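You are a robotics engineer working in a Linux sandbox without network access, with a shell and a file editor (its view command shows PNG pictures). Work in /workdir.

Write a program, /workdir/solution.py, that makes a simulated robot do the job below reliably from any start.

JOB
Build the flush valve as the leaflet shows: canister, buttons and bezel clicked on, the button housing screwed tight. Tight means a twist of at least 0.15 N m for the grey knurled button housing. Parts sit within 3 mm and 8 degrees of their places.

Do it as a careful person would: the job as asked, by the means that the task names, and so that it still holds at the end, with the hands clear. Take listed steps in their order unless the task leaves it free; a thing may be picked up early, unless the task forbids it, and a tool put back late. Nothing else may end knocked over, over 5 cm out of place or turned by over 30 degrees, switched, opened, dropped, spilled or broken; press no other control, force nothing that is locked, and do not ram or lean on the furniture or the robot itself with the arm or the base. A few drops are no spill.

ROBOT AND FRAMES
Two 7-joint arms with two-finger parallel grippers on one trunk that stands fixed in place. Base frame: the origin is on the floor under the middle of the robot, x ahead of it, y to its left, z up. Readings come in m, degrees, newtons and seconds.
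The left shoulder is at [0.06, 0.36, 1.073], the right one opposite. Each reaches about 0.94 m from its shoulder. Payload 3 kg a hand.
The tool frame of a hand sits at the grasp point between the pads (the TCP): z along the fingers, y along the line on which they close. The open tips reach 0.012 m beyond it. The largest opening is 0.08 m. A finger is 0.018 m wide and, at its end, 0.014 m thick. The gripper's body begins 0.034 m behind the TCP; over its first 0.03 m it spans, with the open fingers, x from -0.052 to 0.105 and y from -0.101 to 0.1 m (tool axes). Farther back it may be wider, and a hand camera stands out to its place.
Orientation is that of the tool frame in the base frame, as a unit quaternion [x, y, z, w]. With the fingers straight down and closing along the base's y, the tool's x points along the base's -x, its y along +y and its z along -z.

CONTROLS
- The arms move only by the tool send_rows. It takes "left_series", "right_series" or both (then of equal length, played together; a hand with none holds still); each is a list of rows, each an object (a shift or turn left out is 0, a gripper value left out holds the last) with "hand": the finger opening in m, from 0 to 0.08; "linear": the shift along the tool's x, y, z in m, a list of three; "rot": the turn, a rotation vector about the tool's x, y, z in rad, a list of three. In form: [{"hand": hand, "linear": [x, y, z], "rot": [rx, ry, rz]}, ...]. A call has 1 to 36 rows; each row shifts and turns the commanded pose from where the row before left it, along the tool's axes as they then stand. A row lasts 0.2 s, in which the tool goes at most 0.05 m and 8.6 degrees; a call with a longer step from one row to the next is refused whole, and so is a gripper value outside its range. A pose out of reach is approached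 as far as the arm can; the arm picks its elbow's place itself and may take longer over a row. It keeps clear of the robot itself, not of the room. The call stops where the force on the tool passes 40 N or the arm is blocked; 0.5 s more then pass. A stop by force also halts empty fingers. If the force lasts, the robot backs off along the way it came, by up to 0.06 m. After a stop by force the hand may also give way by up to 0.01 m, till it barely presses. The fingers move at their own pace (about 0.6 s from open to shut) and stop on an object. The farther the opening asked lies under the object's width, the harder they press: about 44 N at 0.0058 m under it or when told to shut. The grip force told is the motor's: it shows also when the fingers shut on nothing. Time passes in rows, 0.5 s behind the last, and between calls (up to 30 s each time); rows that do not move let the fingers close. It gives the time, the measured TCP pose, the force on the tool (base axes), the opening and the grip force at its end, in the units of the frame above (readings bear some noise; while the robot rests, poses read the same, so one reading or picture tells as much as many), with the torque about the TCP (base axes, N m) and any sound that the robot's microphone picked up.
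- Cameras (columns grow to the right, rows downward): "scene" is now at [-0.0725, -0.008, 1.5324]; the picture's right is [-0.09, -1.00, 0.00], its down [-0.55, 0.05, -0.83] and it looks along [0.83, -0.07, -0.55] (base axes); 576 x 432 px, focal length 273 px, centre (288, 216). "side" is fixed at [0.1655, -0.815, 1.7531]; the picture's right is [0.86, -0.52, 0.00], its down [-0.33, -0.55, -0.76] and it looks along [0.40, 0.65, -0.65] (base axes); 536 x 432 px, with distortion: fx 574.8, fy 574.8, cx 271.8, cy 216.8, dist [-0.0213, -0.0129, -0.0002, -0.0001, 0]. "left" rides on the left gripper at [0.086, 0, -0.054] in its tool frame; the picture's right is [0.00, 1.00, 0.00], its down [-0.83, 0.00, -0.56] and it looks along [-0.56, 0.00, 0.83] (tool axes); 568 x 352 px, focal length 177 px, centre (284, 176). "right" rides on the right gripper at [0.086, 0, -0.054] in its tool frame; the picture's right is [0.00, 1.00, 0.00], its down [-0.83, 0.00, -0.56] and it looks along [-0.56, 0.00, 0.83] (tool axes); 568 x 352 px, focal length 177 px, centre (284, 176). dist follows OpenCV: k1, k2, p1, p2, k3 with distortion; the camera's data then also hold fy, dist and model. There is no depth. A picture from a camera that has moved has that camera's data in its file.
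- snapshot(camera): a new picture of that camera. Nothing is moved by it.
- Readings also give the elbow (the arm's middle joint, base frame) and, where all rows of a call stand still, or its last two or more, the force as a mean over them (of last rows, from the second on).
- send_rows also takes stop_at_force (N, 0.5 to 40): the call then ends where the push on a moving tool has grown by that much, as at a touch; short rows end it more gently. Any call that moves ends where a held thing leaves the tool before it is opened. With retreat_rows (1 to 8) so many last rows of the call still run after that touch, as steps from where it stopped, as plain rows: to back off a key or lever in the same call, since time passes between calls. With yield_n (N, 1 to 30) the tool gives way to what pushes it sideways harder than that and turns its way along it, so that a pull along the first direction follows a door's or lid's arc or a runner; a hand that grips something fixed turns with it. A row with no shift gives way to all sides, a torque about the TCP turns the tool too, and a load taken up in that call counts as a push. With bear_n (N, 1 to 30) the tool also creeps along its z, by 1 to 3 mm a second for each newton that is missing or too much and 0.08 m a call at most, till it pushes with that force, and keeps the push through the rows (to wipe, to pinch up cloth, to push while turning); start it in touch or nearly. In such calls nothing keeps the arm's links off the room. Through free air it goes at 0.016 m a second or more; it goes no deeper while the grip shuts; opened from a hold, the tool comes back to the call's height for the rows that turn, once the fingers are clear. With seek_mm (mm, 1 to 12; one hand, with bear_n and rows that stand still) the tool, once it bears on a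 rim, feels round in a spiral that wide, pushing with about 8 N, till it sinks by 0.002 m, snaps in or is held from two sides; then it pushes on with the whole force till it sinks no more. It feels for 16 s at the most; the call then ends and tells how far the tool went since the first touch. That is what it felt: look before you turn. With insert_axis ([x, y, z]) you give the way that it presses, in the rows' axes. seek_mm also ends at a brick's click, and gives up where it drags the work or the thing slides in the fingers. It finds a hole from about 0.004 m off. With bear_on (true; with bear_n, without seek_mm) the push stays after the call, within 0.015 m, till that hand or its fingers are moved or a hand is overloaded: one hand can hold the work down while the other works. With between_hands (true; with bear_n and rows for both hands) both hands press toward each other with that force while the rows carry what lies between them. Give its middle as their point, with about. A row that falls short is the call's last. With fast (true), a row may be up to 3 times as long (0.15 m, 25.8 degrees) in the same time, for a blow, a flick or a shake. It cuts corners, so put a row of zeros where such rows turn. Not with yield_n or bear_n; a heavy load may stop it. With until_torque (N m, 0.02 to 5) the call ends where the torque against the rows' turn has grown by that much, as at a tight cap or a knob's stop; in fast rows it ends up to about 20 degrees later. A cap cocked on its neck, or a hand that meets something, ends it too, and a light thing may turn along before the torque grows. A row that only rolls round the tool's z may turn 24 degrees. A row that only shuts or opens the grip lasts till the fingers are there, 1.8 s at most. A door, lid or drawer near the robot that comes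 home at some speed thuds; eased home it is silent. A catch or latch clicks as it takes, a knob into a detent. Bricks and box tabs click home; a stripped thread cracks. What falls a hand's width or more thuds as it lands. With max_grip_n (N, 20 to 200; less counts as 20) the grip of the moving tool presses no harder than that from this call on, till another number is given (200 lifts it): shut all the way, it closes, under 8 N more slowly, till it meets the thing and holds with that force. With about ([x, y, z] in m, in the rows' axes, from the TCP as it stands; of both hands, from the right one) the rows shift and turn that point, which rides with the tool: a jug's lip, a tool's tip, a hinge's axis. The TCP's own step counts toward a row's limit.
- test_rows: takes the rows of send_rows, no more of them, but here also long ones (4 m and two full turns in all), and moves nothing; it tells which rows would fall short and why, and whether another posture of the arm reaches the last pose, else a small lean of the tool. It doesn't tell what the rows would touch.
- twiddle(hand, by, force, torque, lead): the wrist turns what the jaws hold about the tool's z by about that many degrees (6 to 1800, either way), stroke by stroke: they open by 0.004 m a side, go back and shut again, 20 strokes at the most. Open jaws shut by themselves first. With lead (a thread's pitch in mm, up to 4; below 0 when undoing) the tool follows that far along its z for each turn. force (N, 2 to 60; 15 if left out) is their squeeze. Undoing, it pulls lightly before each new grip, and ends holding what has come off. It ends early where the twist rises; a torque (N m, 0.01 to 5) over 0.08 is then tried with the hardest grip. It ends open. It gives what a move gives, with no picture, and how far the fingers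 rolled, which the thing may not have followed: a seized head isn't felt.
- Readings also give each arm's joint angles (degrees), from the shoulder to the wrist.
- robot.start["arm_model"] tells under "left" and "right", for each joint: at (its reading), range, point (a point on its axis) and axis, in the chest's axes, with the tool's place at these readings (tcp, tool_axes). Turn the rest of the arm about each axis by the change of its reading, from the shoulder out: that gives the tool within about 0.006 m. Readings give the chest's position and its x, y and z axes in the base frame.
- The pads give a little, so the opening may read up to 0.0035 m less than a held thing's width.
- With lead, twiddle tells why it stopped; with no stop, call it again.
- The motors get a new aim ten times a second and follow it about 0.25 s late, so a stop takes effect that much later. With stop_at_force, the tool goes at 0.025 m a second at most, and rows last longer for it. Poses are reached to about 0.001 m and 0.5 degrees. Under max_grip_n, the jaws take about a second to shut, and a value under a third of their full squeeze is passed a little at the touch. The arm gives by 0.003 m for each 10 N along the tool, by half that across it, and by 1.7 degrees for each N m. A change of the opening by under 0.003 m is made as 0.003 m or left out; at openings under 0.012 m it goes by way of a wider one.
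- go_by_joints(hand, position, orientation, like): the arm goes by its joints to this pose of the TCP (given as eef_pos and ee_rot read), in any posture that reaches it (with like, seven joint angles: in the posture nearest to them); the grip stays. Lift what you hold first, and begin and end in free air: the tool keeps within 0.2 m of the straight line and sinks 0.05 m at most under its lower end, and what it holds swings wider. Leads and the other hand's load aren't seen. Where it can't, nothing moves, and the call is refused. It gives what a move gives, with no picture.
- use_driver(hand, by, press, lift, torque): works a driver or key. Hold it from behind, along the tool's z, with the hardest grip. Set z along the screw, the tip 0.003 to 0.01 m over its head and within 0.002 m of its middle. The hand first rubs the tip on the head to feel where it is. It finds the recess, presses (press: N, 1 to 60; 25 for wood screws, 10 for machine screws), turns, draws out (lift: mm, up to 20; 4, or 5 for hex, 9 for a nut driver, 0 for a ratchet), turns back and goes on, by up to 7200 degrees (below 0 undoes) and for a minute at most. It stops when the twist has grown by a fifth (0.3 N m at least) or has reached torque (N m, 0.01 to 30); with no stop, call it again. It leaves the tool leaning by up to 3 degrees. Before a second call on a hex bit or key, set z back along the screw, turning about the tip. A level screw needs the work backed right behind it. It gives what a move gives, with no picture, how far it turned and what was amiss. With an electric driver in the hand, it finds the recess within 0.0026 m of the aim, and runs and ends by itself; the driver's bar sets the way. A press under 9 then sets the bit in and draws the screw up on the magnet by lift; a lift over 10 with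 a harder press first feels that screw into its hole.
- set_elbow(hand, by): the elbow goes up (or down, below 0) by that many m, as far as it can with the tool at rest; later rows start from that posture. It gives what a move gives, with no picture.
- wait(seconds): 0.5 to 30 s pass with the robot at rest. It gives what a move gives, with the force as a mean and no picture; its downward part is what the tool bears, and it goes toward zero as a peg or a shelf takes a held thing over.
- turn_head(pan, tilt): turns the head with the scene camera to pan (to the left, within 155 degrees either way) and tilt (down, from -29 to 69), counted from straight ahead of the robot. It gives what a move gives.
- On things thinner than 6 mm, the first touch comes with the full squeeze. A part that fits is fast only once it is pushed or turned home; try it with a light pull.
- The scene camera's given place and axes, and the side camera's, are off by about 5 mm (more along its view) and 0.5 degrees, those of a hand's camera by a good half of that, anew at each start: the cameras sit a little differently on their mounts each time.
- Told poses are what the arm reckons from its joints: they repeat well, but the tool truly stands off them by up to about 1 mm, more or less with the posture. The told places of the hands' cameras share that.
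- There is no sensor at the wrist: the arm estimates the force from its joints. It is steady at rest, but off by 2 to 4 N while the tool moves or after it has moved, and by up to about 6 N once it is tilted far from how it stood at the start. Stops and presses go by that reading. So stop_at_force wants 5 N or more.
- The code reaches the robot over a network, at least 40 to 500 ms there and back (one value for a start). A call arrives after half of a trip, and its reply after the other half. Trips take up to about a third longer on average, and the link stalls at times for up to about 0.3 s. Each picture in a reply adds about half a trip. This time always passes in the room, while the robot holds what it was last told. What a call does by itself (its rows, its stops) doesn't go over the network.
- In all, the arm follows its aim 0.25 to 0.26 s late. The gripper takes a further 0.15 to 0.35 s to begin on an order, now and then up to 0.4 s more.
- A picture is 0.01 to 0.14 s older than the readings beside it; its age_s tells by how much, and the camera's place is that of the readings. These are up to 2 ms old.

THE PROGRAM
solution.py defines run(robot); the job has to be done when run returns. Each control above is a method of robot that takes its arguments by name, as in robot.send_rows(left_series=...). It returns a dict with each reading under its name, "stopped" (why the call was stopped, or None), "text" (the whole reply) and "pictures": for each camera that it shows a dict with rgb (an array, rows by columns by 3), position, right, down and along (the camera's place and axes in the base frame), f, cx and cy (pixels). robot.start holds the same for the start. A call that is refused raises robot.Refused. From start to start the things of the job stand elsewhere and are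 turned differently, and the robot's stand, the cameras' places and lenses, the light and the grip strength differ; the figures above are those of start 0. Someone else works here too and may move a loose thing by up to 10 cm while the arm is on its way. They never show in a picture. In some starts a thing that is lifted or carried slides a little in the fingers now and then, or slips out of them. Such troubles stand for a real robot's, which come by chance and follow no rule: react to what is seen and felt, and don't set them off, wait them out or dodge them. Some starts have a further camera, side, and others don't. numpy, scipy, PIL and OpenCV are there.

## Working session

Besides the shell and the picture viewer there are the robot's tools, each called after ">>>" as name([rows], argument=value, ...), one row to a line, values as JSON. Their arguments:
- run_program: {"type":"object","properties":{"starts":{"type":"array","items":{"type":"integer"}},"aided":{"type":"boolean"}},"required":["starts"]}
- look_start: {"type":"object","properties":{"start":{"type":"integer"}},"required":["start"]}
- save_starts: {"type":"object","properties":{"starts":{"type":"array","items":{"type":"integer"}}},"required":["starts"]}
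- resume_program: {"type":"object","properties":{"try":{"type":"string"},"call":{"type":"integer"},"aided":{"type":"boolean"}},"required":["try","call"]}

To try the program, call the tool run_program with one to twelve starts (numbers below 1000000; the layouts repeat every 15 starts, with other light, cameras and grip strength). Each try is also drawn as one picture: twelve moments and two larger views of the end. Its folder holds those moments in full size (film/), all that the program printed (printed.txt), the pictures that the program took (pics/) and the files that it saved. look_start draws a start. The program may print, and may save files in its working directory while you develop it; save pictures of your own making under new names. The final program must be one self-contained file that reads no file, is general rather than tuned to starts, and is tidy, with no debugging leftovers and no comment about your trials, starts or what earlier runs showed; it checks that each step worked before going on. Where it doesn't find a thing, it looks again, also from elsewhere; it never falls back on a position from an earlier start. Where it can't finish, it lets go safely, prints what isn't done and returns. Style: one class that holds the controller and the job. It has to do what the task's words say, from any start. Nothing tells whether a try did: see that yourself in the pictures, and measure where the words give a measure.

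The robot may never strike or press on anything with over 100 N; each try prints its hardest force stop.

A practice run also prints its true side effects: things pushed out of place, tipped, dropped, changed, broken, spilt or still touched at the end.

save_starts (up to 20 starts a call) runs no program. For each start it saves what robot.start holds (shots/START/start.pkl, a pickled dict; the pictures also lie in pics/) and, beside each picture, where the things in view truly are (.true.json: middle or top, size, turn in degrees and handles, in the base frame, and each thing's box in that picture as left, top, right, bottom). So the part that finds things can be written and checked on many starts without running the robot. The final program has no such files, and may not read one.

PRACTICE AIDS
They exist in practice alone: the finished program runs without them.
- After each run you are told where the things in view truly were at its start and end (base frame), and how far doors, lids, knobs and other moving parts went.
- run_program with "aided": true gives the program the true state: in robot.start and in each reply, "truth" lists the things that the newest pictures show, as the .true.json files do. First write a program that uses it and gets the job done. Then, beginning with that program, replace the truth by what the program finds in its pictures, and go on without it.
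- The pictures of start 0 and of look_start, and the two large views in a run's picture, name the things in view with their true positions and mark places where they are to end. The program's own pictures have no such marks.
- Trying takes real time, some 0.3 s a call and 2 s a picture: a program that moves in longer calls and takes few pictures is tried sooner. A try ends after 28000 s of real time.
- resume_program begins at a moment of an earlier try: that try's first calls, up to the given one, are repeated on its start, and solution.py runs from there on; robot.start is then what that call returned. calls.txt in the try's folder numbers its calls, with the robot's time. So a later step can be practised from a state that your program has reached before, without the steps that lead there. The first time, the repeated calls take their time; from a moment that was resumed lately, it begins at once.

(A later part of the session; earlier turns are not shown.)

```bash
cd /workdir && cat src/c_job.py | head -520
```

```text
    # ------------------------------------------------------------------ planning

    def goal(self, name):
        """Where a part is to go, judging by the part that takes it."""
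        step = STEPS[name]
        mate = self.world[step.mate]
        yaw = yaw_of(mate)
        if step.mate == 'canister':
            along = self.world['pipe'][:3, 3] + self.world['pipe'][:3, 2] * 0.11 - mate[:3, 3]
            yaw = np.degrees(np.arctan2(along[1], along[0])) + THREAD_TURN * (name == 'housing')
        return pose(mate[:3, 3], yawed(yaw)) @ pose(np.array(step.place) * MM)

    def due(self, name):
        """Whether a part is the next one to go on."""
        return list(STEPS).index(name) == len(self.built)

    def landings(self, name, drop):
        """Where a part that is let go that far over its place may come to rest; the brace droops toward the pipe."""
        return [self.goal(name) @ pose(UP * rise, turn([0, np.radians(droop), 0]))
                for rise in np.arange(0, drop + 0.001, 0.006) for droop in ((0, 3.5, 7) if name == 'brace' else (0,))]

    def near_goal(self, name, T):
        """Whether the next part stands in its place or on the way down to it."""
        return self.due(name) and np.linalg.norm((T - self.goal(name))[:2, 3]) < 0.003 and not toppled(T)

    def on_valve(self, name):
        """The target of putting a part in its place: its poses, the way in, and how far it may be let fall."""
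        step = STEPS[name]
        slack = 0 if step.click or name == 'housing' else max(step.entry - 8, 0) * MM
        poses = [self.goal(name) @ pose(np.zeros(3), yawed(by)) for by in range(0, 360, step.symmetry or 10)]
        return SimpleNamespace(poses=poses, entry=step.entry * MM, slack=slack, final=True)

    def on_table(self, name):
        """The targets of setting a part down on a free spot: standing, or else lying with its foot to the back."""
        room = {tuple(p): self.clearance(p[None], [name])
                for p in grid(np.arange(0.6, 0.77, 0.02), np.arange(-0.3, 0.31, 0.02), [TABLE])}
        spots = []
        for p in np.array(sorted(room, key=lambda p: 0.05 * (p[0] + abs(p[1])) - min(room[p], 0.08))):
            if room[tuple(p)] > radius_of(name) + 0.012 and all(np.linalg.norm(p - q) > 0.07 for q in spots):
                spots.append(p)
        standing = [pose(p, yawed(by)) for p in spots[:4] for by in range(0, 360, 15)]
        lying = [lying_pose(name, p, by) for p in spots[:6] for by in range(150, 211, 15)]
        lying = [T for T in lying if self.clearance(apply(T, hull_points(name)), [name]) > 0.012]
        slack = 0.02 if height_of(name) < 2.5 * radius_of(name) else 0.003
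        return [SimpleNamespace(poses=poses, entry=0.0, slack=slack, final=False) for poses in (standing, lying)]

    def rate(self, hand, T, points, skip, rise, slack=0.0):
        """How good a tool pose is (below 0: no good), and how far within slack it must be raised to be free."""
        roll, lean = wrist_roll(hand, T), 180 - tilt_of(T)
        if lean > 80 or abs(roll + 45) > 150 or (arm := posture(hand, T)).spare < 0.01:
            return -1.0, 0.0
        reach = min(arm.spare, spare_reach(hand, shifted(T, UP * rise))) - 0.01
        if reach < 0 or (arm.bend > 20 and (arm.twist > 95 or abs(roll + wrap(arm.roll - roll) + 45) > 150)):
            return -1.0, 0.0
        ahead, aside, _ = np.abs(yawed(arm.twist)[:, 0]) * np.sin(np.radians(arm.bend))
        skew = np.degrees(np.arctan2(aside, ahead + 0.15))
        points = np.vstack([apply(T, points), arm.wrist + grid([-0.05, 0.05], [-0.05, 0.05], [-0.07])])
        raised = max(TABLE + 0.001 - points[:, 2].min(), 0)
        while raised <= slack and (gap := self.clearance(points + UP * raised, [skip]) - 0.002) < 0:
            raised += max(-gap, 0.001)
        if raised > slack:
            return -1.0, 0.0
        return (3 + min(gap / 0.02, 1) + min(reach / 0.03, 1) - abs(roll) / 900 * (1 + min(lean, 20) / 5)
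                - (lean + skew) / 100 - (skew / 60) ** 2 - raised / 0.05), raised

    def standing_grips(self, hand, name):
        """Widths and tool poses to take a part that stands, in groups that hold a round part alike."""
        step, T = STEPS[name], self.world[name]
        holds = BRACE_HOLDS if name == 'brace' else [(0, step.width, bearing(hand, T[:3, 3]) - yaw_of(T), 10)]
        for (along, width, first, stride), pitch in product(holds, range(-50, 76, 5)):
            tips = 0.012 * np.cos(np.radians(pitch)) + 0.009 * abs(np.sin(np.radians(pitch)))
            height = max(step.grip * MM, step.floor * MM + tips + 0.0025, TABLE - T[2, 3] + tips + 0.0015)
            yield width * MM, [T @ pose([along * MM, 0, height], hand_axes(first + by, pitch))
                               for by in range(0, 360, stride)]

    def lying_grips(self, hand, name):
        """The same for a part that lies: across it or, if it is short, end to end or askew.

        A part too thin for the middle of the pads is taken by their lower corner."""
        T, length = self.world[name], height_of(name)
        holds = [(2 * max(r for _, _, r, foot, top in CYLINDERS[name] if foot <= height <= top), height, 0)
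                 for height in np.linspace(0.006, length - 0.004, 9 if length > 0.05 else 5)]
        if length < 0.05:
            girth = 2 * radius_of(name)
            holds += [(length, length / 2, 90)]
            holds += [(width + 0.3 * other, length / 2, across + skew) for skew in (-22, 22)
                      for width, other, across in ((girth, length, 0), (length, girth, 90))]
        for (width, height, across), pitch, flip in product(holds, range(-50, 31, 5), (0, 180)):
            group, shut, fingers = [], gripper_points(width + 0.005), gripper_points(width + PLAY)[:108]
            for side in (0, -10, 10, -20, 20) if width > 0.02 and not across else (0,):
                R = turn(T[:3, 2] * np.radians(side)) @ hand_axes(heading_along(T) + across + flip, pitch)
                corner = R @ [0.009 * np.sign(pitch), 0, 0.012]
                for part in (0, 0.2, 0.4, 0.6, 0.7, 0.8):
                    P = pose(apply(T, UP * height) - part * corner, R)
                    tips = apply(P, fingers)
                    if (spare_reach(hand, P) > 0 and tips[:, 2].min() > TABLE + 0.0012
                            and not touches(name, apply(invert(T) @ P, shut), 0.002)
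                            and self.clearance(tips, [name]) > 0.002):
                        group.append(P)
                        break
            yield width, group

    def best_place(self, hand, held, target):
        """The best way to bring a part that is held like this to the target, or None."""
        points, plans = gripper_points(held.width + PLAY), []
        for goal in (goal for goal in target.poses if toppled(goal) or abs(held.pose[1, 2]) < 0.15):
            place = goal @ invert(held.pose)
            score, drop = self.rate(hand, place, points, held.name, target.entry + 0.02, target.slack)
            if score > 0:
                plans.append(SimpleNamespace(score=score - abs(held.pose[1, 2] * held.pose[1, :2]).sum() * 3, hand=hand,
                                             width=held.width, goal=goal, place=place, drop=drop, final=target.final))
        return max(plans, key=lambda plan: plan.score, default=None)

    def plan(self, name, targets):
        """The best hand and tool poses to take a part where it is and to bring it to the first target possible."""
        T, picks = self.world[name], []
        for hand in HANDS:
            for width, group in (self.lying_grips if toppled(T) else self.standing_grips)(hand, name):
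                points = gripper_points(width + PLAY)
                rated = [(self.rate(hand, P, points, name, 0.05)[0], P) for P in group]
                rated = sorted(((score + self.dice.uniform(0, 0.2 * self.attempt), hand, width, P)
                                for score, P in rated if score > 0), key=lambda pick: -pick[0])
                picks += rated if STEPS[name].symmetry and not toppled(T) else rated[:1]
        for target in targets:
            best = None
            for score, hand, width, P in sorted(picks, key=lambda pick: -pick[0]):
                if best and score + 5 < best.score:
                    break
                plan = self.best_place(hand, SimpleNamespace(name=name, pose=invert(P) @ T, width=width), target)
                if plan and (not best or score + plan.score > best.score):
                    best, plan.pick, plan.score = plan, P, score + plan.score
            if best:
                return best
        raise self.missing(name, f'no arm can take the {name} where it is')

    # ------------------------------------------------------------------ measuring

    def look(self, hand, hover, opening=None):
        """Pictures from both sides of the hover pose, where there is room, and then from that pose."""
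        views = []
        first = np.sign(hover[:3, 1] @ (self.aimed(hand) - hover)[:3, 3]) or 1
        for side in (first, -first):
            for shift, rise in ((0.045, 0.01), (0.03, 0.01), (0.045, 0.04), (0.03, 0.04)):
                T = within_reach(hand, shifted(hover, hover[:3, 1] * side * shift + UP * rise))
                if self.clearance(apply(T, self.bulk(hand, opening))) > 0.008:
                    self.travel(hand, T, opening, rest=2)
                    views.append(self.snap(hand))
                    break
        self.travel(hand, hover, opening, rest=2)
        return views + [self.snap(hand)]

    def measure(self, guesses, views, spread, least, windows=NEAR):
        """Measures things that stand as one, from the best guess; their known height trues up the camera.

        Tells whether at least that share of their edges was found."""
        guess, found, share = max(((guess, *self.fit(guess, views, spread, windows)) for guess in guesses),
                                  key=lambda outcome: outcome[2])
        if share >= least:
            name, hand = next(iter(found)), views[0].hand
            sink = UP * (middle_of(name, guess[name]) - middle_of(name, found[name]))[2]
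            sink *= abs(sink[2]) < 0.0025
            self.world.update({name: shifted(T, sink) for name, T in found.items()})
            self.mount[hand] = shifted(self.mount[hand], sink @ views[0].tool[:3, :3])
        return share >= least

    def measure_loose(self, name, views):
        before = self.world[name]
        peaks = [] if askew(before) else self.search(name, views, before[:3, 3], 0.06, before[2, 3] - TABLE)[:2]
        others = [T for score, T in peaks
                  if score > 0.2 and apart(name, T, self.world) and np.linalg.norm((T - before)[:3, 3]) > 0.002]
        lean = 1.5 if askew(before) or name in ('pipe', 'green rod', 'blue rod') else 0
        if not self.measure([{name: T} for T in [before] + others], views, (3, 3, 1, lean, lean, 10),
                            max(0.48 - 0.06 * self.attempt, 0.3)):
            raise self.missing(name, f'the {name} is not where it was')

    def measure_valve(self, mate, views):
        """Measures the valve as a whole, and then the part of it that matters now.

        It may be as it was last seen, have followed its top part, or have been shifted."""
        valve, spread = {name: self.world[name] for name in self.built}, (3, 3, 1, 0, 0, 4)
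        axis = valve.get('housing', valve['seat'])[:2, 3]
        guesses = [valve, {name: pose([*axis, T[2, 3]], T[:3, :3]) @ pose(np.array(STEPS[name].place) * [MM, MM, 0])
                           for name, T in valve.items()}]
        if not self.measure(guesses, views, spread, 0.5, FAR):
            lead = self.locate_valve(views, valve['seat'][:3, 3], 0.13)
            guesses += [lead.poses] * bool(lead.score > LIKELY)
            if not self.measure(guesses, views, spread, max(0.42 - 0.04 * self.attempt, 0.3), FAR):
                raise self.missing('seat', 'the valve is not where it was')
        names = self.built[self.built.index(mate):] if mate == 'housing' else [mate]
        if names != self.built:
            self.world.update(self.refit(names, views, 12 * (mate == 'housing')))

    def refit(self, names, views, doubt):
        """The poses of some parts of the valve, which may have turned about its axis by that many degrees."""
        parts, axis = {name: self.world[name] for name in names}, self.world['seat'][:3, 3]
        windows = FAR if doubt else (3, 2, 1.5, 1.5)
        fits = {by: self.fit(spun(parts, axis, by), views, (1, 1, 0.5, 0, 0, 3), windows)
                for by in range(-doubt, doubt + 1, 4)}
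        return fits[max(fits, key=lambda by: fits[by][1] - 0.002 * abs(by))][0]

    def measure_held(self, hand, views):
        """Measures how the part sits in the fingers: it may have slid down and, in a doubtful grip, swung round."""
        held, down, fits = self.held[hand], -views[-1].tool[2, :3], []
        for slide, swing in product(np.arange(-3, 12.1, 1.5), range(-12, 13, 4) if held.doubtful else [0]):
            guess = pose(down * slide * MM, turn([0, np.radians(swing - held.swing), 0])) @ held.pose
            found, share = self.fit({held.name: guess}, views[-2:], (0.6, 1, 0.8, 0.5, 1.5 if swing else 0.7, 0.7),
                                    (4, 3, 2, 1.5), in_hand=True)
            fits.append((share - 0.01 * abs(slide) - 0.003 * abs(swing) - 0.06 * bool(swing), swing, found[held.name]))
        score, swing, found = max(fits, key=lambda outcome: outcome[0])
        self.log('held', '%.2f' % score, (found - held.pose)[:3, 3] * 1000, 'swing %.1f' % tilt_of(invert(held.pose) @ found))
        if score < 0.3:
            raise Trouble(f'the {held.name} does not sit in the fingers as it should')
        held.pose, held.swing = found, swing

    # ------------------------------------------------------------------ handling

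    def settle(self, hand, goal, point):
        """Comes down on the goal, and again until a point that rides with the tool is well over its mark."""
        for attempt in range(4):
            self.go(hand, *[shifted(goal, UP * 0.005)][:attempt], goal, step=0.005, rest=2)
            miss = apply(self.tool(hand), point) - apply(goal, point)
            self.log('   settle', miss * 1000)
            if np.linalg.norm(miss[:2]) < (0.3 + 0.1 * attempt) * MM:
                break

    def grasp(self, hand, name, pick, width):
        """Looks at a part from close by and shuts the fingers on it."""
        before = self.world[name]
        grip = invert(before) @ pick
        hover = shifted(pick, UP * (apply(before, hull_points(name))[:, 2].max() + 0.028 - pick[2, 3]))
        self.park(HANDS[hand == 'left'])
        views = self.look(hand, hover, width + PLAY)
        if name in self.built:
            self.measure_valve(name, views)
        else:
            self.measure_loose(name, views)
        if not STEPS[name].symmetry and not toppled(before):
            self.world[name] = self.world[name] @ pose(np.zeros(3), yawed(yaw_of(before) - yaw_of(self.world[name])))
< truncated lines 240-250 >
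...rs did not shut on the {name}')
        inside = invert(self.tool(hand)) @ self.world.pop(name)
        inside[1, 3] = -inside[1, :3] @ grip[:3, 3]
        self.held[hand] = SimpleNamespace(name=name, pose=inside, width=self.opening(hand) + 0.001,
                                          doubtful=toppled(before), swing=0)

    def release(self, hand):
        """Opens the fingers and draws them up clear of everything under them."""
        held, self.held[hand] = self.held[hand], None
        self.world[held.name] = self.tool(hand) @ held.pose
        self.set_fingers(hand, held.width + PLAY)
        rise = 0.02
        while rise < 0.15 and self.clearance(apply(shifted(self.aimed(hand), UP * rise), self.bulk(hand, 0))) < 0.012:
            rise += 0.005
        self.go(hand, shifted(self.aimed(hand), UP * rise), step=0.015, rest=2)

    def let_down(self, hand, depth):
        """Lowers the held part by that much, or until it rests on something, and lets go of it."""
        self.move(hand, shifted(self.aimed(hand), -UP * depth), step=0.002, stop_at_force=7)
        self.release(hand)

    def set_down(self, plan):
        """Puts the held part on its spot of the table."""
        hand, name = plan.hand, self.held[plan.hand].name
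        self.travel(hand, shifted(plan.goal @ invert(self.held[hand].pose), UP * (plan.drop + 0.006)))
        self.let_down(hand, 0.006 if plan.drop else 0.009)
        self.world[name] = plan.goal

    def carrying_pose(self, plan, goal, rise):
        """The tool pose that has the held part upright, this far over the goal."""
        held = self.held[plan.hand]
        yaw, symmetry = yaw_of(plan.place @ held.pose), STEPS[held.name].symmetry
        if symmetry:
            yaw += wrap(yaw_of(goal) - yaw, symmetry)
        return pose(goal[:3, 3] + UP * rise, yawed(yaw)) @ invert(held.pose)

    def level(self, hand, goal):
        """How far the held part's foot is over the goal."""
        return (self.tool(hand) @ self.held[hand].pose)[2, 3] - goal[2, 3]

    def caught(self, hand, goal):
        """Whether the housing is past the rim and on its thread, though it may have slid down in the fingers."""
        if self.level(hand, goal) > 0.008:
            self.measure_held(hand, [self.snap(hand)])
        return self.level(hand, goal) <= 0.008

    def insert(self, name, plan):
        """Threads the held part on: until it clicks, or as far as its place or as the fingers can follow it."""
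        hand, step, clicks = plan.hand, STEPS[name], self.clicks
        over = step.entry * MM + 0.012
        for _ in range(3):
            hover = self.carrying_pose(plan, self.goal(name), over)
            views = self.look(hand, hover)
            self.measure_valve(step.mate, views)
            self.measure_held(hand, views)
            goal, level = self.goal(name), step.entry * MM
            if difference(hover, self.carrying_pose(plan, goal, over)) > 0.012:
                plan = self.best_place(hand, self.held[hand], self.on_valve(name))
                self.log('note replanned', bool(plan))
                if not plan:
                    break
                continue
            for k, nudge in enumerate(NUDGES):
                line = shifted(goal, nudge)
                self.settle(hand, self.carrying_pose(plan, line, level + 0.0025), self.held[hand].pose[:3, 3])
                end = plan.drop or -0.003
                stopped = self.move(hand, self.carrying_pose(plan, line, max(level - 0.007, end)),
                                    step=step.push / 6000, stop_at_force=step.push)
                self.log('entry', bool(stopped), *self.state_of(hand, goal))
                if not stopped and level - 0.007 > end:
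                    self.move(hand, self.carrying_pose(plan, line, end), step=0.003, stop_at_force=step.push)
                    self.log('down', '', *self.state_of(hand, goal))
                if name == 'housing' and self.caught(hand, goal):
                    return
                level = self.level(hand, goal)
                if step.click and level < 0.003 and self.clicks == clicks:
                    self.press(hand, step.click + 3 * k)
                if self.clicks > clicks if step.click else level < plan.drop + 0.003:
                    return
            self.held[hand].doubtful = True
            self.go(hand, self.carrying_pose(plan, goal, over), step=0.01)
        raise Trouble(f'the {name} does not go on')

    def press(self, hand, force):
        """Presses the held part down, slanting inward by as much as the arm bends outward."""
        inward = yawed(bearing(hand, self.aimed(hand)[:3, 3])) @ [-0.1, 0, -1]
        self.move(hand, shifted(self.aimed(hand), inward * 0.025), step=0.002, stop_at_force=min(force, 34))
        self.log('click', force, self.reading[hand + '_contact_force'])

    def twist(self, hand, degrees, press, **options):
        """Turns the held housing clockwise while pressing on it, giving way to what pushes the tool sideways."""
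        T, count = self.tool(hand), int(abs(degrees) / 8) + 1
        bend = yawed(bearing(hand, T[:3, 3]))[:, 0] * (press - self.push(hand)) * 0.055 * MM
        give = np.array(self.reading[hand + '_contact_force']) * [0.08, 0.08, 0] * MM
        rows = [{'rot': [0, 0, float(np.radians(degrees / count))]} for _ in range(count)] + [{}] * 3
        rows[0]['linear'] = ((give - bend) @ T[:3, :3]).tolist()
        self.call('send_rows', **{hand + '_series': rows}, bear_n=press, **options)
        self.aim[hand] = shifted(self.read_pose(hand), -UP * self.push(hand) * 0.55 * MM)
        self.turned += heading_of(hand, T) - heading_of(hand, self.tool(hand))
        self.log('twist %.0f' % degrees, (self.tool(hand) - T)[:3, 3] * 1000, 'roll %.0f turned %.0f' % (wrist_roll(hand, self.tool(hand)), self.turned),
                 self.reading[hand + '_contact_force'], self.reading[hand + '_moment'])
        return self.reading[hand + '_moment'][2]

    def let_go(self, hand):
        """Takes the push off a part of the valve and releases it."""
        for _ in range(3):
            if self.push(hand) > 4:
                T = self.tool(hand)
                self.aim[hand] = shifted(self.read_pose(hand), -UP * self.push(hand) * 0.55 * MM)
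                self.move(hand, T, rest=2)
        self.release(hand)

    def on_thread(self, name):
        """The housing's pose where the hand left it, as far down as it has been turned."""
        T, sunk = self.world[name], THREAD_LENGTH * min(self.turned / THREAD_TURN, 1)
        return pose([*T[:2, 3], self.goal(name)[2, 3] - sunk], yawed(yaw_of(T)))

    def take_top(self, name):
        """Takes the housing from above, the wrist wound up for a clockwise turn. Returns the hand."""
        step, self.world[name] = STEPS[name], self.on_thread(name)
        p = apply(self.world[name], UP * (step.floor + 14.5) * MM)
        hand = nearest_hand(p)
        heading = bearing(hand, p) + {'left': 100, 'right': 190}[hand]
        self.grasp(hand, name, pose(p, hand_axes(heading)), step.width * MM)
        return hand

    # ------------------------------------------------------------------ the job

    def take_stock(self, base):
        """Surveys the table, from another height each time, and tells whether the work can begin on the base.

        A part that three surveys do not show is looked for more closely when its turn comes."""
        self.survey(0.02 * (self.attempt % 3))
        unseen = [name for name in STEPS if name not in self.world]
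        if base in unseen or (unseen and self.attempt < 2):
            return False
        self.lost = {name: (HALF['left'] + HALF['right']) / 2 for name in unseen}
        self.built = [base]
        return True

    def draw_seat_near(self):
        """Shifts the seat a little if one of the arms would have to stretch over it."""
        def stretch(T, which=max):
            return which(np.linalg.norm((T[:3, 3] - SHOULDER[hand])[:2]) for hand in HANDS)

        def room(T):
            others = np.array([W[:2, 3] for name, W in self.world.items() if name not in self.built])
            return min(np.linalg.norm(others - apply(T, [x, 0, 0])[:2], axis=1).min() for x in (0, 0.058))

        seat = self.world['seat']
        if self.home is not None and stretch(seat, min) < 0.78:
            return
        limit = max(0.04, stretch(seat, min) - 0.765)
        places = [shifted(seat, by * limit) for by in grid(np.arange(-8, 1), np.arange(-8, 9), [0]) / 8
                  if np.linalg.norm(by) <= 1]
        places = [T for T in places if room(T) >= min(room(seat), 0.078) and self.clearance(
            apply(T, hull_points('seat')) * [1, 1, 0] + UP * TABLE, self.built) > 0.015]
        best = min(places + [seat], key=lambda T: max(stretch(T), 0.755) + 0.1 * np.linalg.norm(T - seat))
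        if stretch(seat) > 0.775 and stretch(seat) - stretch(best) > 0.01:
            plan = self.plan('seat', [SimpleNamespace(poses=[best], entry=0.0, slack=0.0, final=False)])
            self.log('===== seat', plan.hand, (best - seat)[:3, 3] * 1000)
            self.grasp(plan.hand, 'seat', plan.pick, plan.width)
            self.go(plan.hand, shifted(self.aimed(plan.hand), UP * 0.005), step=0.003)
            self.set_down(plan)
            self.world.update({name: self.goal(name) for name in self.built[1:]})
        self.home = best

    def in_place(self, name):
        return not toppled(self.world[name]) and np.linalg.norm((self.world[name] - self.goal(name))[:3, 3]) < 0.003

    def check(self, hand, name, drop):
        """Makes sure by eye that a part has come down to its place from where it was let go."""
        goal = self.goal(name)
        for rise in (0, 0.02):
            views = self.look(hand, shifted(self.aimed(hand), UP * rise)) if rise else [self.snap(hand)]
            found, share = max((self.fit({name: T}, views, (1, 1, 1.5, 2, 2, 3)) for T in self.landings(name, drop)),
                               key=lambda outcome: outcome[1])
            self.world.update(found)
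            self.tr(name)
            alike = self.likeness(name, [found[name]], views, goal[:3, 3])[0]
            if share > 0.42 and alike > 0.25 and self.in_place(name):
                return
        raise self.missing(name, f'the {name} has not ended in its place')

    def put_on(self, name):
        """Brings a part to its place or, where that cannot be, to a better spot. Tells whether it is in place."""
        step = STEPS[name]
        loose = not step.click and name != 'housing'
        if len(self.built) < 3:
            self.draw_seat_near()
        if not (loose and self.in_place(name)):
            direct = not (step.symmetry and toppled(self.world[name]))
            plan = self.plan(name, [self.on_valve(name)] * direct + self.on_table(name))
            hand = plan.hand
            self.log('=====', name, hand, 'pitch %.0f %.0f rolls %.0f %.0f drop %.0f' % (180 - tilt_of(plan.pick), 180 - tilt_of(plan.place), wrist_roll(hand, plan.pick), wrist_roll(hand, plan.place), plan.drop * 1000), '' if plan.final else 'to table')
            self.grasp(hand, name, plan.pick, plan.width)
            self.go(hand, shifted(self.aimed(hand), UP * 0.04), step=0.015)
            self.mishap(hand, name)
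            if not plan.final:
                self.set_down(plan)
                return False
            self.insert(name, plan)
            if not loose:
                self.built.append(name)
                return True
            self.release(hand)
            self.check(hand, name, plan.drop)
        self.world[name] = self.goal(name)
        self.built.append(name)
        return True

    def holding(self):
        return next((hand for hand in HANDS if self.held[hand]), None)

    def tighten(self, name):
        """Runs the housing down its thread and twists it until the pipe stops the brace, which is dragged along."""
        hand, yaw, twists = self.holding(), yaw_of(self.world['seat']), []
        while len(twists) < 3 or np.mean(twists[-2:]) < min(np.median(twists[:4]), 0.12) + TIGHT:
            if self.turned > THREAD_TURN + 400:
                raise Trouble('the housing does not get tight')
            room = 145 + SENSE[hand] * (wrist_roll(hand, self.tool(hand)) + 45) if hand else 0
            closing = self.turned > THREAD_TURN - 28
            if room < (70 if closing and not twists else 10) or tilt_of(self.tool(hand)) < 178 or len(twists) > 23:
                if hand:
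                    self.let_go(hand)
                hand = self.take_top(name)
                self.tr('housing', 'canister', 'seat')
                if twists and wrap(yaw - yaw_of(self.world['seat'])) > 12:
                    break
                twists = twists[:4]
            elif not closing:
                self.twist(hand, min(room, 100, THREAD_TURN - 23 - self.turned), 8, until_torque=0.45)
            else:
                twists.append(self.twist(hand, 2.5 if self.turned > THREAD_TURN - 3 else 4, 28))
        self.log('turned', self.turned)
        return hand

    def screw(self, name):
        """Screws the housing tight, eases the clamped stack back, and tells whether the brace is in line again.

        Under a light press and in small steps the stack turns on the seat, and the thread holds."""
        hand = self.tighten(name)
        self.yaws('tight')
        for degrees in [0] + [self.drag / 9] * 9:
            self.twist(hand, -degrees, (12, 14, 17, 9)[self.attempt % 4])
        self.let_go(hand)
        self.world[name] = self.on_thread(name)
        seat = self.world['seat']
        views = self.look(hand, upright(hand, apply(seat, [0.05, 0, 0.2]), yaw_of(seat) + 180))
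        self.measure_valve(name, views)
        for part in ('seat', 'brace'):
            self.world.update(self.refit([part], views, 12))
        self.world['pipe'] = self.goal('pipe')
        askance = wrap(yaw_of(self.world['brace']) - yaw_of(self.world['seat']), 180)
        self.yaws('back, seen B-S %.1f' % askance)
        self.drag = np.clip(self.drag - askance, BRACE_DRAG - 5, BRACE_DRAG + 5)
        return abs(askance) < 3.5 + 0.5 * self.attempt

    def poke(self, name):
        """Presses a part of the valve down with the fingertips; on the bezel they stand beside the buttons."""
        def over(rise):
            top = apply(self.world[name], UP * (height_of(name) + 0.012 + rise))
            return upright(hand, top, yaw_of(self.world.get('housing', np.eye(4))), 180)

        hand = nearest_hand(self.world[name][:3, 3])
        self.park(HANDS[hand == 'left'])
        self.measure_valve(STEPS[name].mate, self.look(hand, over(0.03), 0.032 * (name == 'bezel')))
        self.settle(hand, over(0.01), np.zeros(3))
        if not self.move(hand, over(-0.008), step=0.002, stop_at_force=6):
            raise Trouble(f'the {name} is not in its place')
        self.press(hand, 30 + self.attempt)
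```

```bash
cd /workdir && sed -n 236,256p src/c_job.py; echo ......; sed -n 518,610p src/c_job.py; cat src/z_run.py
```

```text
        else:
            self.measure_loose(name, views)
        if not STEPS[name].symmetry and not toppled(before):
            self.world[name] = self.world[name] @ pose(np.zeros(3), yawed(yaw_of(before) - yaw_of(self.world[name])))
        if difference(self.world[name] @ grip, pick) > 0.025:
            raise Trouble(f'the {name} has been moved')
        pick = self.world[name] @ grip
        self.go(hand, shifted(pick, UP * (hover[2, 3] - pick[2, 3] - 0.008)), rest=0)
        if self.move(hand, shifted(pick, UP * 0.004), step=0.005, rest=0, stop_at_force=12):
            raise self.missing(name, f'the fingers met something on their way down to the {name}')
        self.settle(hand, pick, np.zeros(3))
        self.set_fingers(hand, 0)
        self.log('grip', self.opening(hand) * 1000, self.reading[hand + '_grasp_force'], self.reading[hand + '_contact_force'])
        if not max(width - (0.014 if toppled(before) else 0.004), 0.004) < self.opening(hand) < width + 0.002:
            raise self.missing(name, f'the fingers did not shut on the {name}')
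        inside = invert(self.tool(hand)) @ self.world.pop(name)
        inside[1, 3] = -inside[1, :3] @ grip[:3, 3]
        self.held[hand] = SimpleNamespace(name=name, pose=inside, width=self.opening(hand) + 0.001,
                                          doubtful=toppled(before), swing=0)

    def release(self, hand):
......
        if not self.move(hand, over(-0.008), step=0.002, stop_at_force=6):
            raise Trouble(f'the {name} is not in its place')
        self.press(hand, 30 + self.attempt)
        self.go(hand, over(0.03), step=0.01)

    def press_home(self, name):
        """Lets go of the part put on last and, while a catch is open, presses the uppermost parts in turn."""
        if hand := self.holding():
            self.let_go(hand)
            self.world[name] = self.goal(name)
        if self.undone:
            uppermost = [part for part in ('large button', 'small button', 'bezel') if part in self.built] or [name]
            self.log('===== poke', uppermost[self.attempt % len(uppermost)])
            self.poke(uppermost[self.attempt % len(uppermost)])
        return not self.undone

    def put_away(self, hand):
        """Sets the held part down on a free spot or, with no way to one, right where it is."""
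        held = self.held[hand]
        plans = (self.best_place(hand, held, target) for target in self.on_table(held.name))
        with suppress(Trouble, StopIteration):
            self.set_down(next(filter(None, plans)))
        if self.held[hand]:
            self.let_down(hand, apply(self.aimed(hand), self.bulk(hand))[:, 2].min() - TABLE + 0.003)
            raise self.missing(held.name, f'there was no free spot for the {held.name}')

    def free_hands(self):
        """Lets go of whatever the hands hold, in its place or on the table, and draws them up."""
        for hand, held in self.held.items():
            if held:
                (self.let_go if held.name in self.built else self.put_away)(hand)
            elif self.opening(hand) > 0.003 and self.reading[hand + '_grasp_force'] > 5:
                self.set_fingers(hand, self.opening(hand) + PLAY)
            if self.aimed(hand)[2, 3] < TABLE + 0.17:
                self.move(hand, shifted(self.aimed(hand), UP * (TABLE + 0.175 - self.aimed(hand)[2, 3])))

    def withdraw(self):
        """Lets go safely of whatever is still held, and takes both hands away from the work."""
        for _ in range(3):
            with suppress(Trouble):
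                if self.holding() or self.lost:
                    self.free_hands()
                for hand in HANDS:
                    self.park(hand)
                return
        print('The hands could not be taken clear.')

    def persist(self, action, name):
        """Does one step until it has worked; after any trouble, frees the hands and finds what is missing."""
        troubled = False
        for self.attempt in range(8):
            try:
                if troubled:
                    self.free_hands()
                for part in [part for part in ('seat', name) if part in self.lost]:
                    self.find_again(part, self.lost[part])
                    self.tr(part)
                    self.log('note found', part, ps(self.world[part]))
                    self.lost.pop(part, None)
                if action(name):
                    return
            except Trouble as trouble:
                troubled = True
                print(f'{name}: {trouble}')
                self.log('note', trouble)
                self.checkpoint('trouble')
        raise Trouble(f'giving up on the {name}')

    def build(self):
        """Does the leaflet's steps in their order, and ends with the hands empty and clear."""
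        base, *to_do = STEPS
        try:
            self.persist(self.take_stock, base)
            while to_do:
                name = to_do[0]
                self.persist(self.put_on, name)
                if name == 'housing':
                    self.checkpoint('screw')
                    self.persist(self.screw, name)
                if name == 'housing' or STEPS[name].click:
                    self.persist(self.press_home, name)
                self.checkpoint(name)
                to_do.pop(0)
        except Trouble as trouble:
            print(trouble)
        finally:
            print(f'Not done: {", ".join(to_do)}.' if to_do else 'The flush valve is built.')
            self.withdraw()


def run(robot):
    ValveBuilder(robot).build()
```

```bash
cd /workdir && cat src/b_robot.py
```

```text
class Trouble(Exception):
    """A step did not work."""


class ValveBuilder:
    def __init__(self, robot):
        self.robot = robot
        self.reading = dict(robot.start)
        self.clicks = self.undone = 0
        self.aim = {hand: self.read_pose(hand) for hand in HANDS}
        self.offset = {hand: np.zeros(3) for hand in HANDS}
        self.mount = {hand: pose(CAMERA_PLACE, CAMERA_AXES) for hand in HANDS}
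        self.held = {hand: None for hand in HANDS}
        self.world = {}
        self.leaflet = None
        self.built = []
        self.lost = {}
        self.home = None
        self.turned = 0.0
        self.drag = BRACE_DRAG
        self.attempt = 0
        self.dice = np.random.default_rng(0)

    # ------------------------------------------------------------------ moving

    def call(self, control, **arguments):
        """Uses a control, and notices when a part leaves the fingers."""
        try:
            reply = getattr(self.robot, control)(**arguments)
        except self.robot.Refused as refusal:
            raise Trouble(f'{control} was refused: {refusal}') from None
        self.reading.update(reply)
        self.note(control, arguments, reply)
        self.listen(reply.get('heard') or '')
        for hand, held in self.held.items():
            if held and (self.opening(hand) < max(held.width - 0.006, 0.003)
                         or 'left the tool' in (reply['stopped'] or '')):
                self.aim[hand], self.held[hand] = self.read_pose(hand), None
                self.world[held.name] = self.tool(hand) @ held.pose
                raise self.missing(held.name, f'the {held.name} slipped out of the fingers')
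        return reply

    def listen(self, sounds):
        """Counts the catches that have clicked home, and those that have popped open and not yet closed again."""
        for sound in sounds.split(', '):
            if sound == 'pop':
                self.undone += 1
            elif sound == 'snap' and self.undone:
                self.undone -= 1
            elif sound == 'snap':
                self.clicks += 1

    def missing(self, name, why):
        """Notes that a part has to be looked for, and gives the trouble to raise."""
        if name in self.built:
            self.lost['seat'] = self.world['seat'][:3, 3]
        else:
            self.lost[name] = middle_of(name, self.world.pop(name))
        return Trouble(why)

    def read_pose(self, hand):
        R = Rotation.from_quat(self.reading[hand + '_ee_rot']).as_matrix()
        return pose(self.reading[hand + '_eef_pos'], R)

    def tool(self, hand):
        """The measured tool pose, in the frame that this hand's camera reports in."""
        return shifted(self.read_pose(hand), self.offset[hand])

    def opening(self, hand):
        return self.reading[hand + '_gripper_width']

    def push(self, hand):
        """The upward force on the tool."""
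        return self.reading[hand + '_contact_force'][2]

    def path(self, hand, start, goal, step):
        """Evenly spaced poses from start to goal, the wrist going round the way that it can."""
        first, last = heading_of(hand, start), heading_of(hand, goal)
        lean, swing, shift = lean_of(start), lean_of(goal) - lean_of(start), goal[:3, 3] - start[:3, 3]
        angle = abs(last - first) + np.degrees(np.linalg.norm(swing))
        count = int(max(1, np.ceil(np.linalg.norm(shift) / step), np.ceil(angle / 8)))
        return [pose(start[:3, 3] + s * shift, turn(lean + s * swing) @ hand_axes(first + s * (last - first)))
                for s in np.arange(1, count + 1) / count]

    def move(self, hand, *goals, step=0.04, opening=None, rest=1, **options):
        """Takes the tool through the goals on straight lines. Returns why it stopped, or None."""
        poses = [self.aim[hand]]
        for goal in goals:
            poses += self.path(hand, poses[-1], shifted(goal, -self.offset[hand]), step)
            poses += poses[-1:]
        poses = poses[:-1] + poses[-1:] * rest
        poses[1:] = [within_reach(hand, T) for T in poses[1:]]
        rows = []
        for before, after in zip(poses, poses[1:]):
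            change = invert(before) @ after
            rows.append({'linear': change[:3, 3].tolist(),
                         'rot': Rotation.from_matrix(change[:3, :3]).as_rotvec().tolist()})
        if opening is not None:
            rows[0]['hand'] = float(opening)
        for first in range(0, len(rows), 36):
            stopped = self.call('send_rows', **{hand + '_series': rows[first:first + 36]}, **options)['stopped']
            if stopped:
                self.aim[hand] = self.read_pose(hand)
                return stopped
        miss = invert(poses[-1]) @ self.read_pose(hand)
        shift, swing = miss[:3, 3], Rotation.from_matrix(miss[:3, :3]).as_rotvec()
        size = np.linalg.norm(shift) + 0.1 * np.linalg.norm(swing)
        trust = 0.5 if size < 0.0015 else 1.0
        self.aim[hand] = poses[-1] @ pose(trust * shift, turn(trust * swing))
        return 'it fell short' if size > 0.012 else None

    def go(self, hand, *goals, **options):
        """A move through free air."""
        stopped = self.move(hand, *goals, **options)
        if stopped:
            raise Trouble(f'the {hand} arm stopped: {stopped}')

    def aimed(self, hand):
        return shifted(self.aim[hand], self.offset[hand])

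    def set_fingers(self, hand, opening, **options):
        self.call('send_rows', **{hand + '_series': [{'hand': float(np.clip(opening, 0, 0.08))}, {}, {}]}, **options)

    def clearance(self, points, skip=()):
        """The least gap between these points and the known things, each as a column on the table."""
        gap = 1.0
        for name, T in self.world.items():
            if name in skip or np.linalg.norm(points[:, :2] - T[:2, 3], axis=1).min() > 0.15:
                continue
            for x, y, r, foot, top in CYLINDERS[name]:
                if r > 0:
                    ends = apply(T, [[x, y, foot], [x, y, top]])
                    for end in np.linspace(*ends, 8) + UP * r if askew(T) else ends[1:]:
                        side = np.linalg.norm(points[:, :2] - end[:2], axis=1) - r
                        over = points[:, 2] - end[2]
                        outside = np.hypot(np.maximum(side, 0), np.maximum(over, 0))
                        gap = min(gap, np.where(outside > 0, outside, np.maximum(side, over)).min())
        return min(gap, self.leaflet_gap(points))

    def leaflet_gap(self, points):
        """The least gap between these points and the leaflet, which leans back on its stand."""
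        if self.leaflet is None:
            return 1.0
        x, y, z = apply(invert(self.leaflet), points).T
        return np.maximum.reduce([np.abs(y) - 0.213, 0.342 * z - 0.94 * x, z - 0.265]).min() - 0.005

    def bulk(self, hand, opening=None):
        """Points of the gripper and of what it holds, in the tool frame."""
        points = gripper_points(self.opening(hand) if opening is None else opening)
        held = self.held[hand]
        return np.vstack([points, apply(held.pose, hull_points(held.name))]) if held else points

    def travel(self, hand, goal, opening=None, rest=1):
        """Goes to the goal by way of a height that clears everything between."""
        start = self.aimed(hand)
        points = self.bulk(hand) if opening is None else np.vstack([self.bulk(hand), self.bulk(hand, opening)])

        def room(T):
            return min(self.clearance(apply(T, points)), apply(T, points)[:, 2].min() - TABLE + 0.004)

        def free(a, b, margin):
            return all(room(T) > margin for T in self.path(hand, a, b, 0.015))

        ends, step = min(room(start), room(goal)), 0.02 if self.held[hand] else 0.04
        if ends > 0.004 and free(start, goal, min(0.015, ends - 0.001)):
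            return self.go(hand, goal, step=step, opening=opening, rest=rest)
        for z in np.arange(max(start[2, 3], goal[2, 3]), 1.15, 0.015):
            over = [shifted(T, UP * (z - T[2, 3])) for T in (start, goal)]
            if free(*over, 0.015):
                return self.go(hand, *over, goal, step=step, opening=opening, rest=rest)
        raise Trouble(f'no free way for the {hand} arm')

    def park(self, hand):
        """Takes the hand aside and, if the elbow has wandered round, the arm back to its usual posture."""
        p = SHOULDER[hand] + [0.48, 0.06 * SENSE[hand], -0.08]
        if np.linalg.norm(self.aimed(hand)[:3, 3] - p) > 0.01:
            self.travel(hand, pose(p, hand_axes(bearing(hand, p))), rest=0)
        if abs(self.reading[hand + '_joint angles'][2]) > 36:
            self.log('note posture', hand, self.reading[hand + '_joint angles'])
            with suppress(Trouble):
                self.call('go_by_joints', hand=hand, position=p.tolist(), orientation=self.reading[hand + '_ee_rot'],
                          like=USUAL_JOINTS)
            self.aim[hand] = self.read_pose(hand)

    # ------------------------------------------------------------------ seeing

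    def snap(self, hand):
        picture = self.call('snapshot', camera=hand)['pictures'][hand]
        axes = Rotation.from_matrix(np.array([picture[k] for k in ('right', 'down', 'along')]).T).as_matrix()
        tool = pose(picture['position'], axes) @ invert(pose(CAMERA_PLACE, CAMERA_AXES))
        self.offset[hand] += 0.6 * (tool[:3, 3] - self.tool(hand)[:3, 3])
        view = SimpleNamespace(hand=hand, tool=tool, f=picture['f'],
                               centre=np.array([picture['cx'], picture['cy']]) - 0.5,
                               image=cv2.GaussianBlur(picture['rgb'].astype(np.float32), (0, 0), 0.6))
        view.strength, view.depth = edge_strength(view.image), self.gripper_depth(view, self.opening(hand))
        return view

    def gripper_depth(self, view, opening):
        """For each pixel, how far the camera can see before the gripper is in the way."""
        rows, columns = view.image.shape[:2]
        rays = grid(np.arange(2, columns, 4), np.arange(2, rows, 4), [view.f]) - [*view.centre, 0]
        depths = np.arange(0.02, 0.14, 0.002)
        hits = np.array([inside_gripper(apply(self.mount[view.hand], rays * d / view.f), opening) for d in depths]).T
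        depth = np.where(hits.any(1), depths[hits.argmax(1)], 9).reshape(len(range(2, rows, 4)), -1)
        return cv2.erode(cv2.resize(np.float32(depth), (columns, rows), interpolation=cv2.INTER_NEAREST), None)

    def camera(self, view):
        return view.tool @ self.mount[view.hand]

    def project(self, view, points):
        q = apply(invert(self.camera(view)), points)
        return q[..., :2] / np.maximum(q[..., 2:], 1e-3) * view.f + view.centre

    def in_picture(self, view, points):
        """Which points are in the picture and not behind the gripper."""
        pixels = self.project(view, points)
        size = np.array(view.depth.shape[::-1])
        at = np.clip(pixels, 0, size - 1).round().astype(int)
        camera = self.camera(view)
        return (np.all((pixels > 4) & (pixels < size - 5), axis=-1)
                & ((points - camera[:3, 3]) @ camera[:3, 2] < view.depth[at[..., 1], at[..., 0]]))

    def in_sight(self, view, points, things):
        """Which points are in the picture with none of the things before them."""
        seen = self.in_picture(view, points)
        rays = self.camera(view)[:3, 3] - points
        length = np.linalg.norm(rays, axis=1, keepdims=True)
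        steps = np.r_[np.arange(0.7, 8, 0.9), np.arange(8, 40, 2), np.arange(40, 200, 4)] * MM
        trail = points[:, None] + np.minimum(steps / length, 1)[..., None] * rays[:, None]
        for name, T in things.items():
            middle = middle_of(name, T) - points
            along = np.clip((middle * rays).sum(1, keepdims=True) / length ** 2, 0, 1)
            near = seen & (np.linalg.norm(middle - along * rays, axis=1) < radius_of(name) + height_of(name) / 2)
            if near.any():
                seen[near] = ~inside_part(name, apply(invert(T), trail[near])).any(1)
        return seen

    def things_in(self, view):
        held = self.held[view.hand]
        return {**self.world, held.name: view.tool @ held.pose} if held else dict(self.world)

    def edges_of(self, view, name, placed, in_hand=False):
        """The points and tangents of a placed part's edges that this view shows, in the part's frame."""
        T = placed[name]
        points, tangents = outline(name, apply(invert(T), self.camera(view)[:3, 3]), in_hand or askew(T))
        seen = self.in_sight(view, apply(T, points), {**self.things_in(view), **placed})
        return points[seen], tangents[seen]

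    def match(self, view, T, edges, window):
        """For each edge point: its place, its miss in pixels, the contrast, and pixels per m of shift."""
        points = apply(T, edges[0])
        pixels = self.project(view, points)
        tangents = self.project(view, apply(T, edges[0] + 1e-4 * edges[1])) - pixels
        normals = tangents[:, ::-1] * [1, -1] / (np.linalg.norm(tangents, axis=1, keepdims=True) + 1e-9)
        miss, contrast = edge_offsets(view.image, pixels, normals, window)
        camera = self.camera(view)
        depth = (points - camera[:3, 3]) @ camera[:3, 2]
        slope = np.c_[normals * view.f, -(normals * (pixels - view.centre)).sum(1)] / depth[:, None]
        return points, miss, contrast, slope @ camera[:3, :3].T

    @staticmethod
    def weights(miss, contrast, window):
        return np.clip((contrast - 3) / 15, 0, 1) / (1 + (miss / max(0.35, window / 4)) ** 2) ** 2

    def fit(self, things, views, spread, windows=NEAR, in_hand=False):
        """Moves the things as one onto their edges in the views; in_hand: poses are in the tool frame.

        spread: how far off they may be along (mm) and about (degrees) the frame's x, y, z.
        Returns their new poses and the share of their edges that were found there."""
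        prior = np.diag(1 / (np.array(spread, float) * np.repeat([MM, np.pi / 180], 3) + 1e-7) ** 2)
        frames = [view.tool if in_hand else np.eye(4) for view in views]
        pivot = np.mean([middle_of(name, T) for name, T in things.items()], axis=0)
        motion, moved, edges, found, total = np.zeros(6), things, {}, 0, 0
        for round_, window in enumerate(windows):
            normal, pull, found, total = prior.copy(), -prior @ motion, 0, 0
            for k, (view, frame) in enumerate(zip(views, frames)):
                placed = {name: frame @ T for name, T in moved.items()}
                for name, T in placed.items():
                    if round_ % 2 == 0:
                        edges[k, name] = self.edges_of(view, name, placed, in_hand)
                    if len(edges[k, name][0]):
                        points, miss, contrast, slope = self.match(view, T, edges[k, name], window)
                        lever = np.cross(points - apply(frame, pivot + motion[:3]), slope)
                        jacobian = np.c_[slope @ frame[:3, :3], lever @ frame[:3, :3]]
                        weighted = jacobian.T * self.weights(miss, contrast, window)
                        normal, pull = normal + weighted @ jacobian, pull + weighted @ miss
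                        found += ((np.abs(miss) < 0.7) & (contrast > 5)).sum()
                        total += len(miss)
            motion += np.linalg.solve(normal, pull)
            change = pose(pivot + motion[:3], turn(motion[3:])) @ pose(-pivot)
            moved = {name: change @ T for name, T in things.items()}
        return moved, found / max(total, 20)

    def calibrate(self, hand, views, names, windows):
        """Refines the camera's mount together with the places of the named parts. Returns the share of edges found."""
        count = 6 + 3 * len(names)
        prior = np.diag(1 / np.r_[[5 * MM] * 3, [0.008] * 3, [3 * MM, 3 * MM, 0.05] * len(names)] ** 2)
        for window in windows:
            normal, pull, found, total = prior.copy(), np.zeros(count), 0, 0
            for k, name in enumerate(names):
                T = self.world[name]
                for view in views:
                    edge = self.edges_of(view, name, {name: T})
                    if len(edge[0]):
                        points, miss, contrast, slope = self.match(view, T, edge, window)
                        jacobian = np.zeros((len(miss), count))
                        jacobian[:, :3] = -slope @ view.tool[:3, :3]
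                        jacobian[:, 3:6] = -np.cross(points - self.camera(view)[:3, 3], slope) @ view.tool[:3, :3]
                        jacobian[:, 6 + 3 * k:9 + 3 * k] = np.c_[slope[:, :2], np.cross(points - T[:3, 3], slope)[:, 2]]
                        weighted = jacobian.T * self.weights(miss, contrast, window)
                        normal, pull = normal + weighted @ jacobian, pull + weighted @ miss
                        found += ((np.abs(miss) < 0.7) & (contrast > 5)).sum()
                        total += len(miss)
            change = np.linalg.solve(normal, pull)
            mount = self.mount[hand]
            self.mount[hand] = pose(mount[:3, 3] + change[:3], turn(change[3:6]) @ mount[:3, :3])
            for name, (dx, dy, angle) in zip(names, change[6:].reshape(-1, 3)):
                T = self.world[name]
                self.world[name] = pose(T[:3, 3] + [dx, dy, 0], turn(UP * angle) @ T[:3, :3])
        return found / max(total, 20)
```

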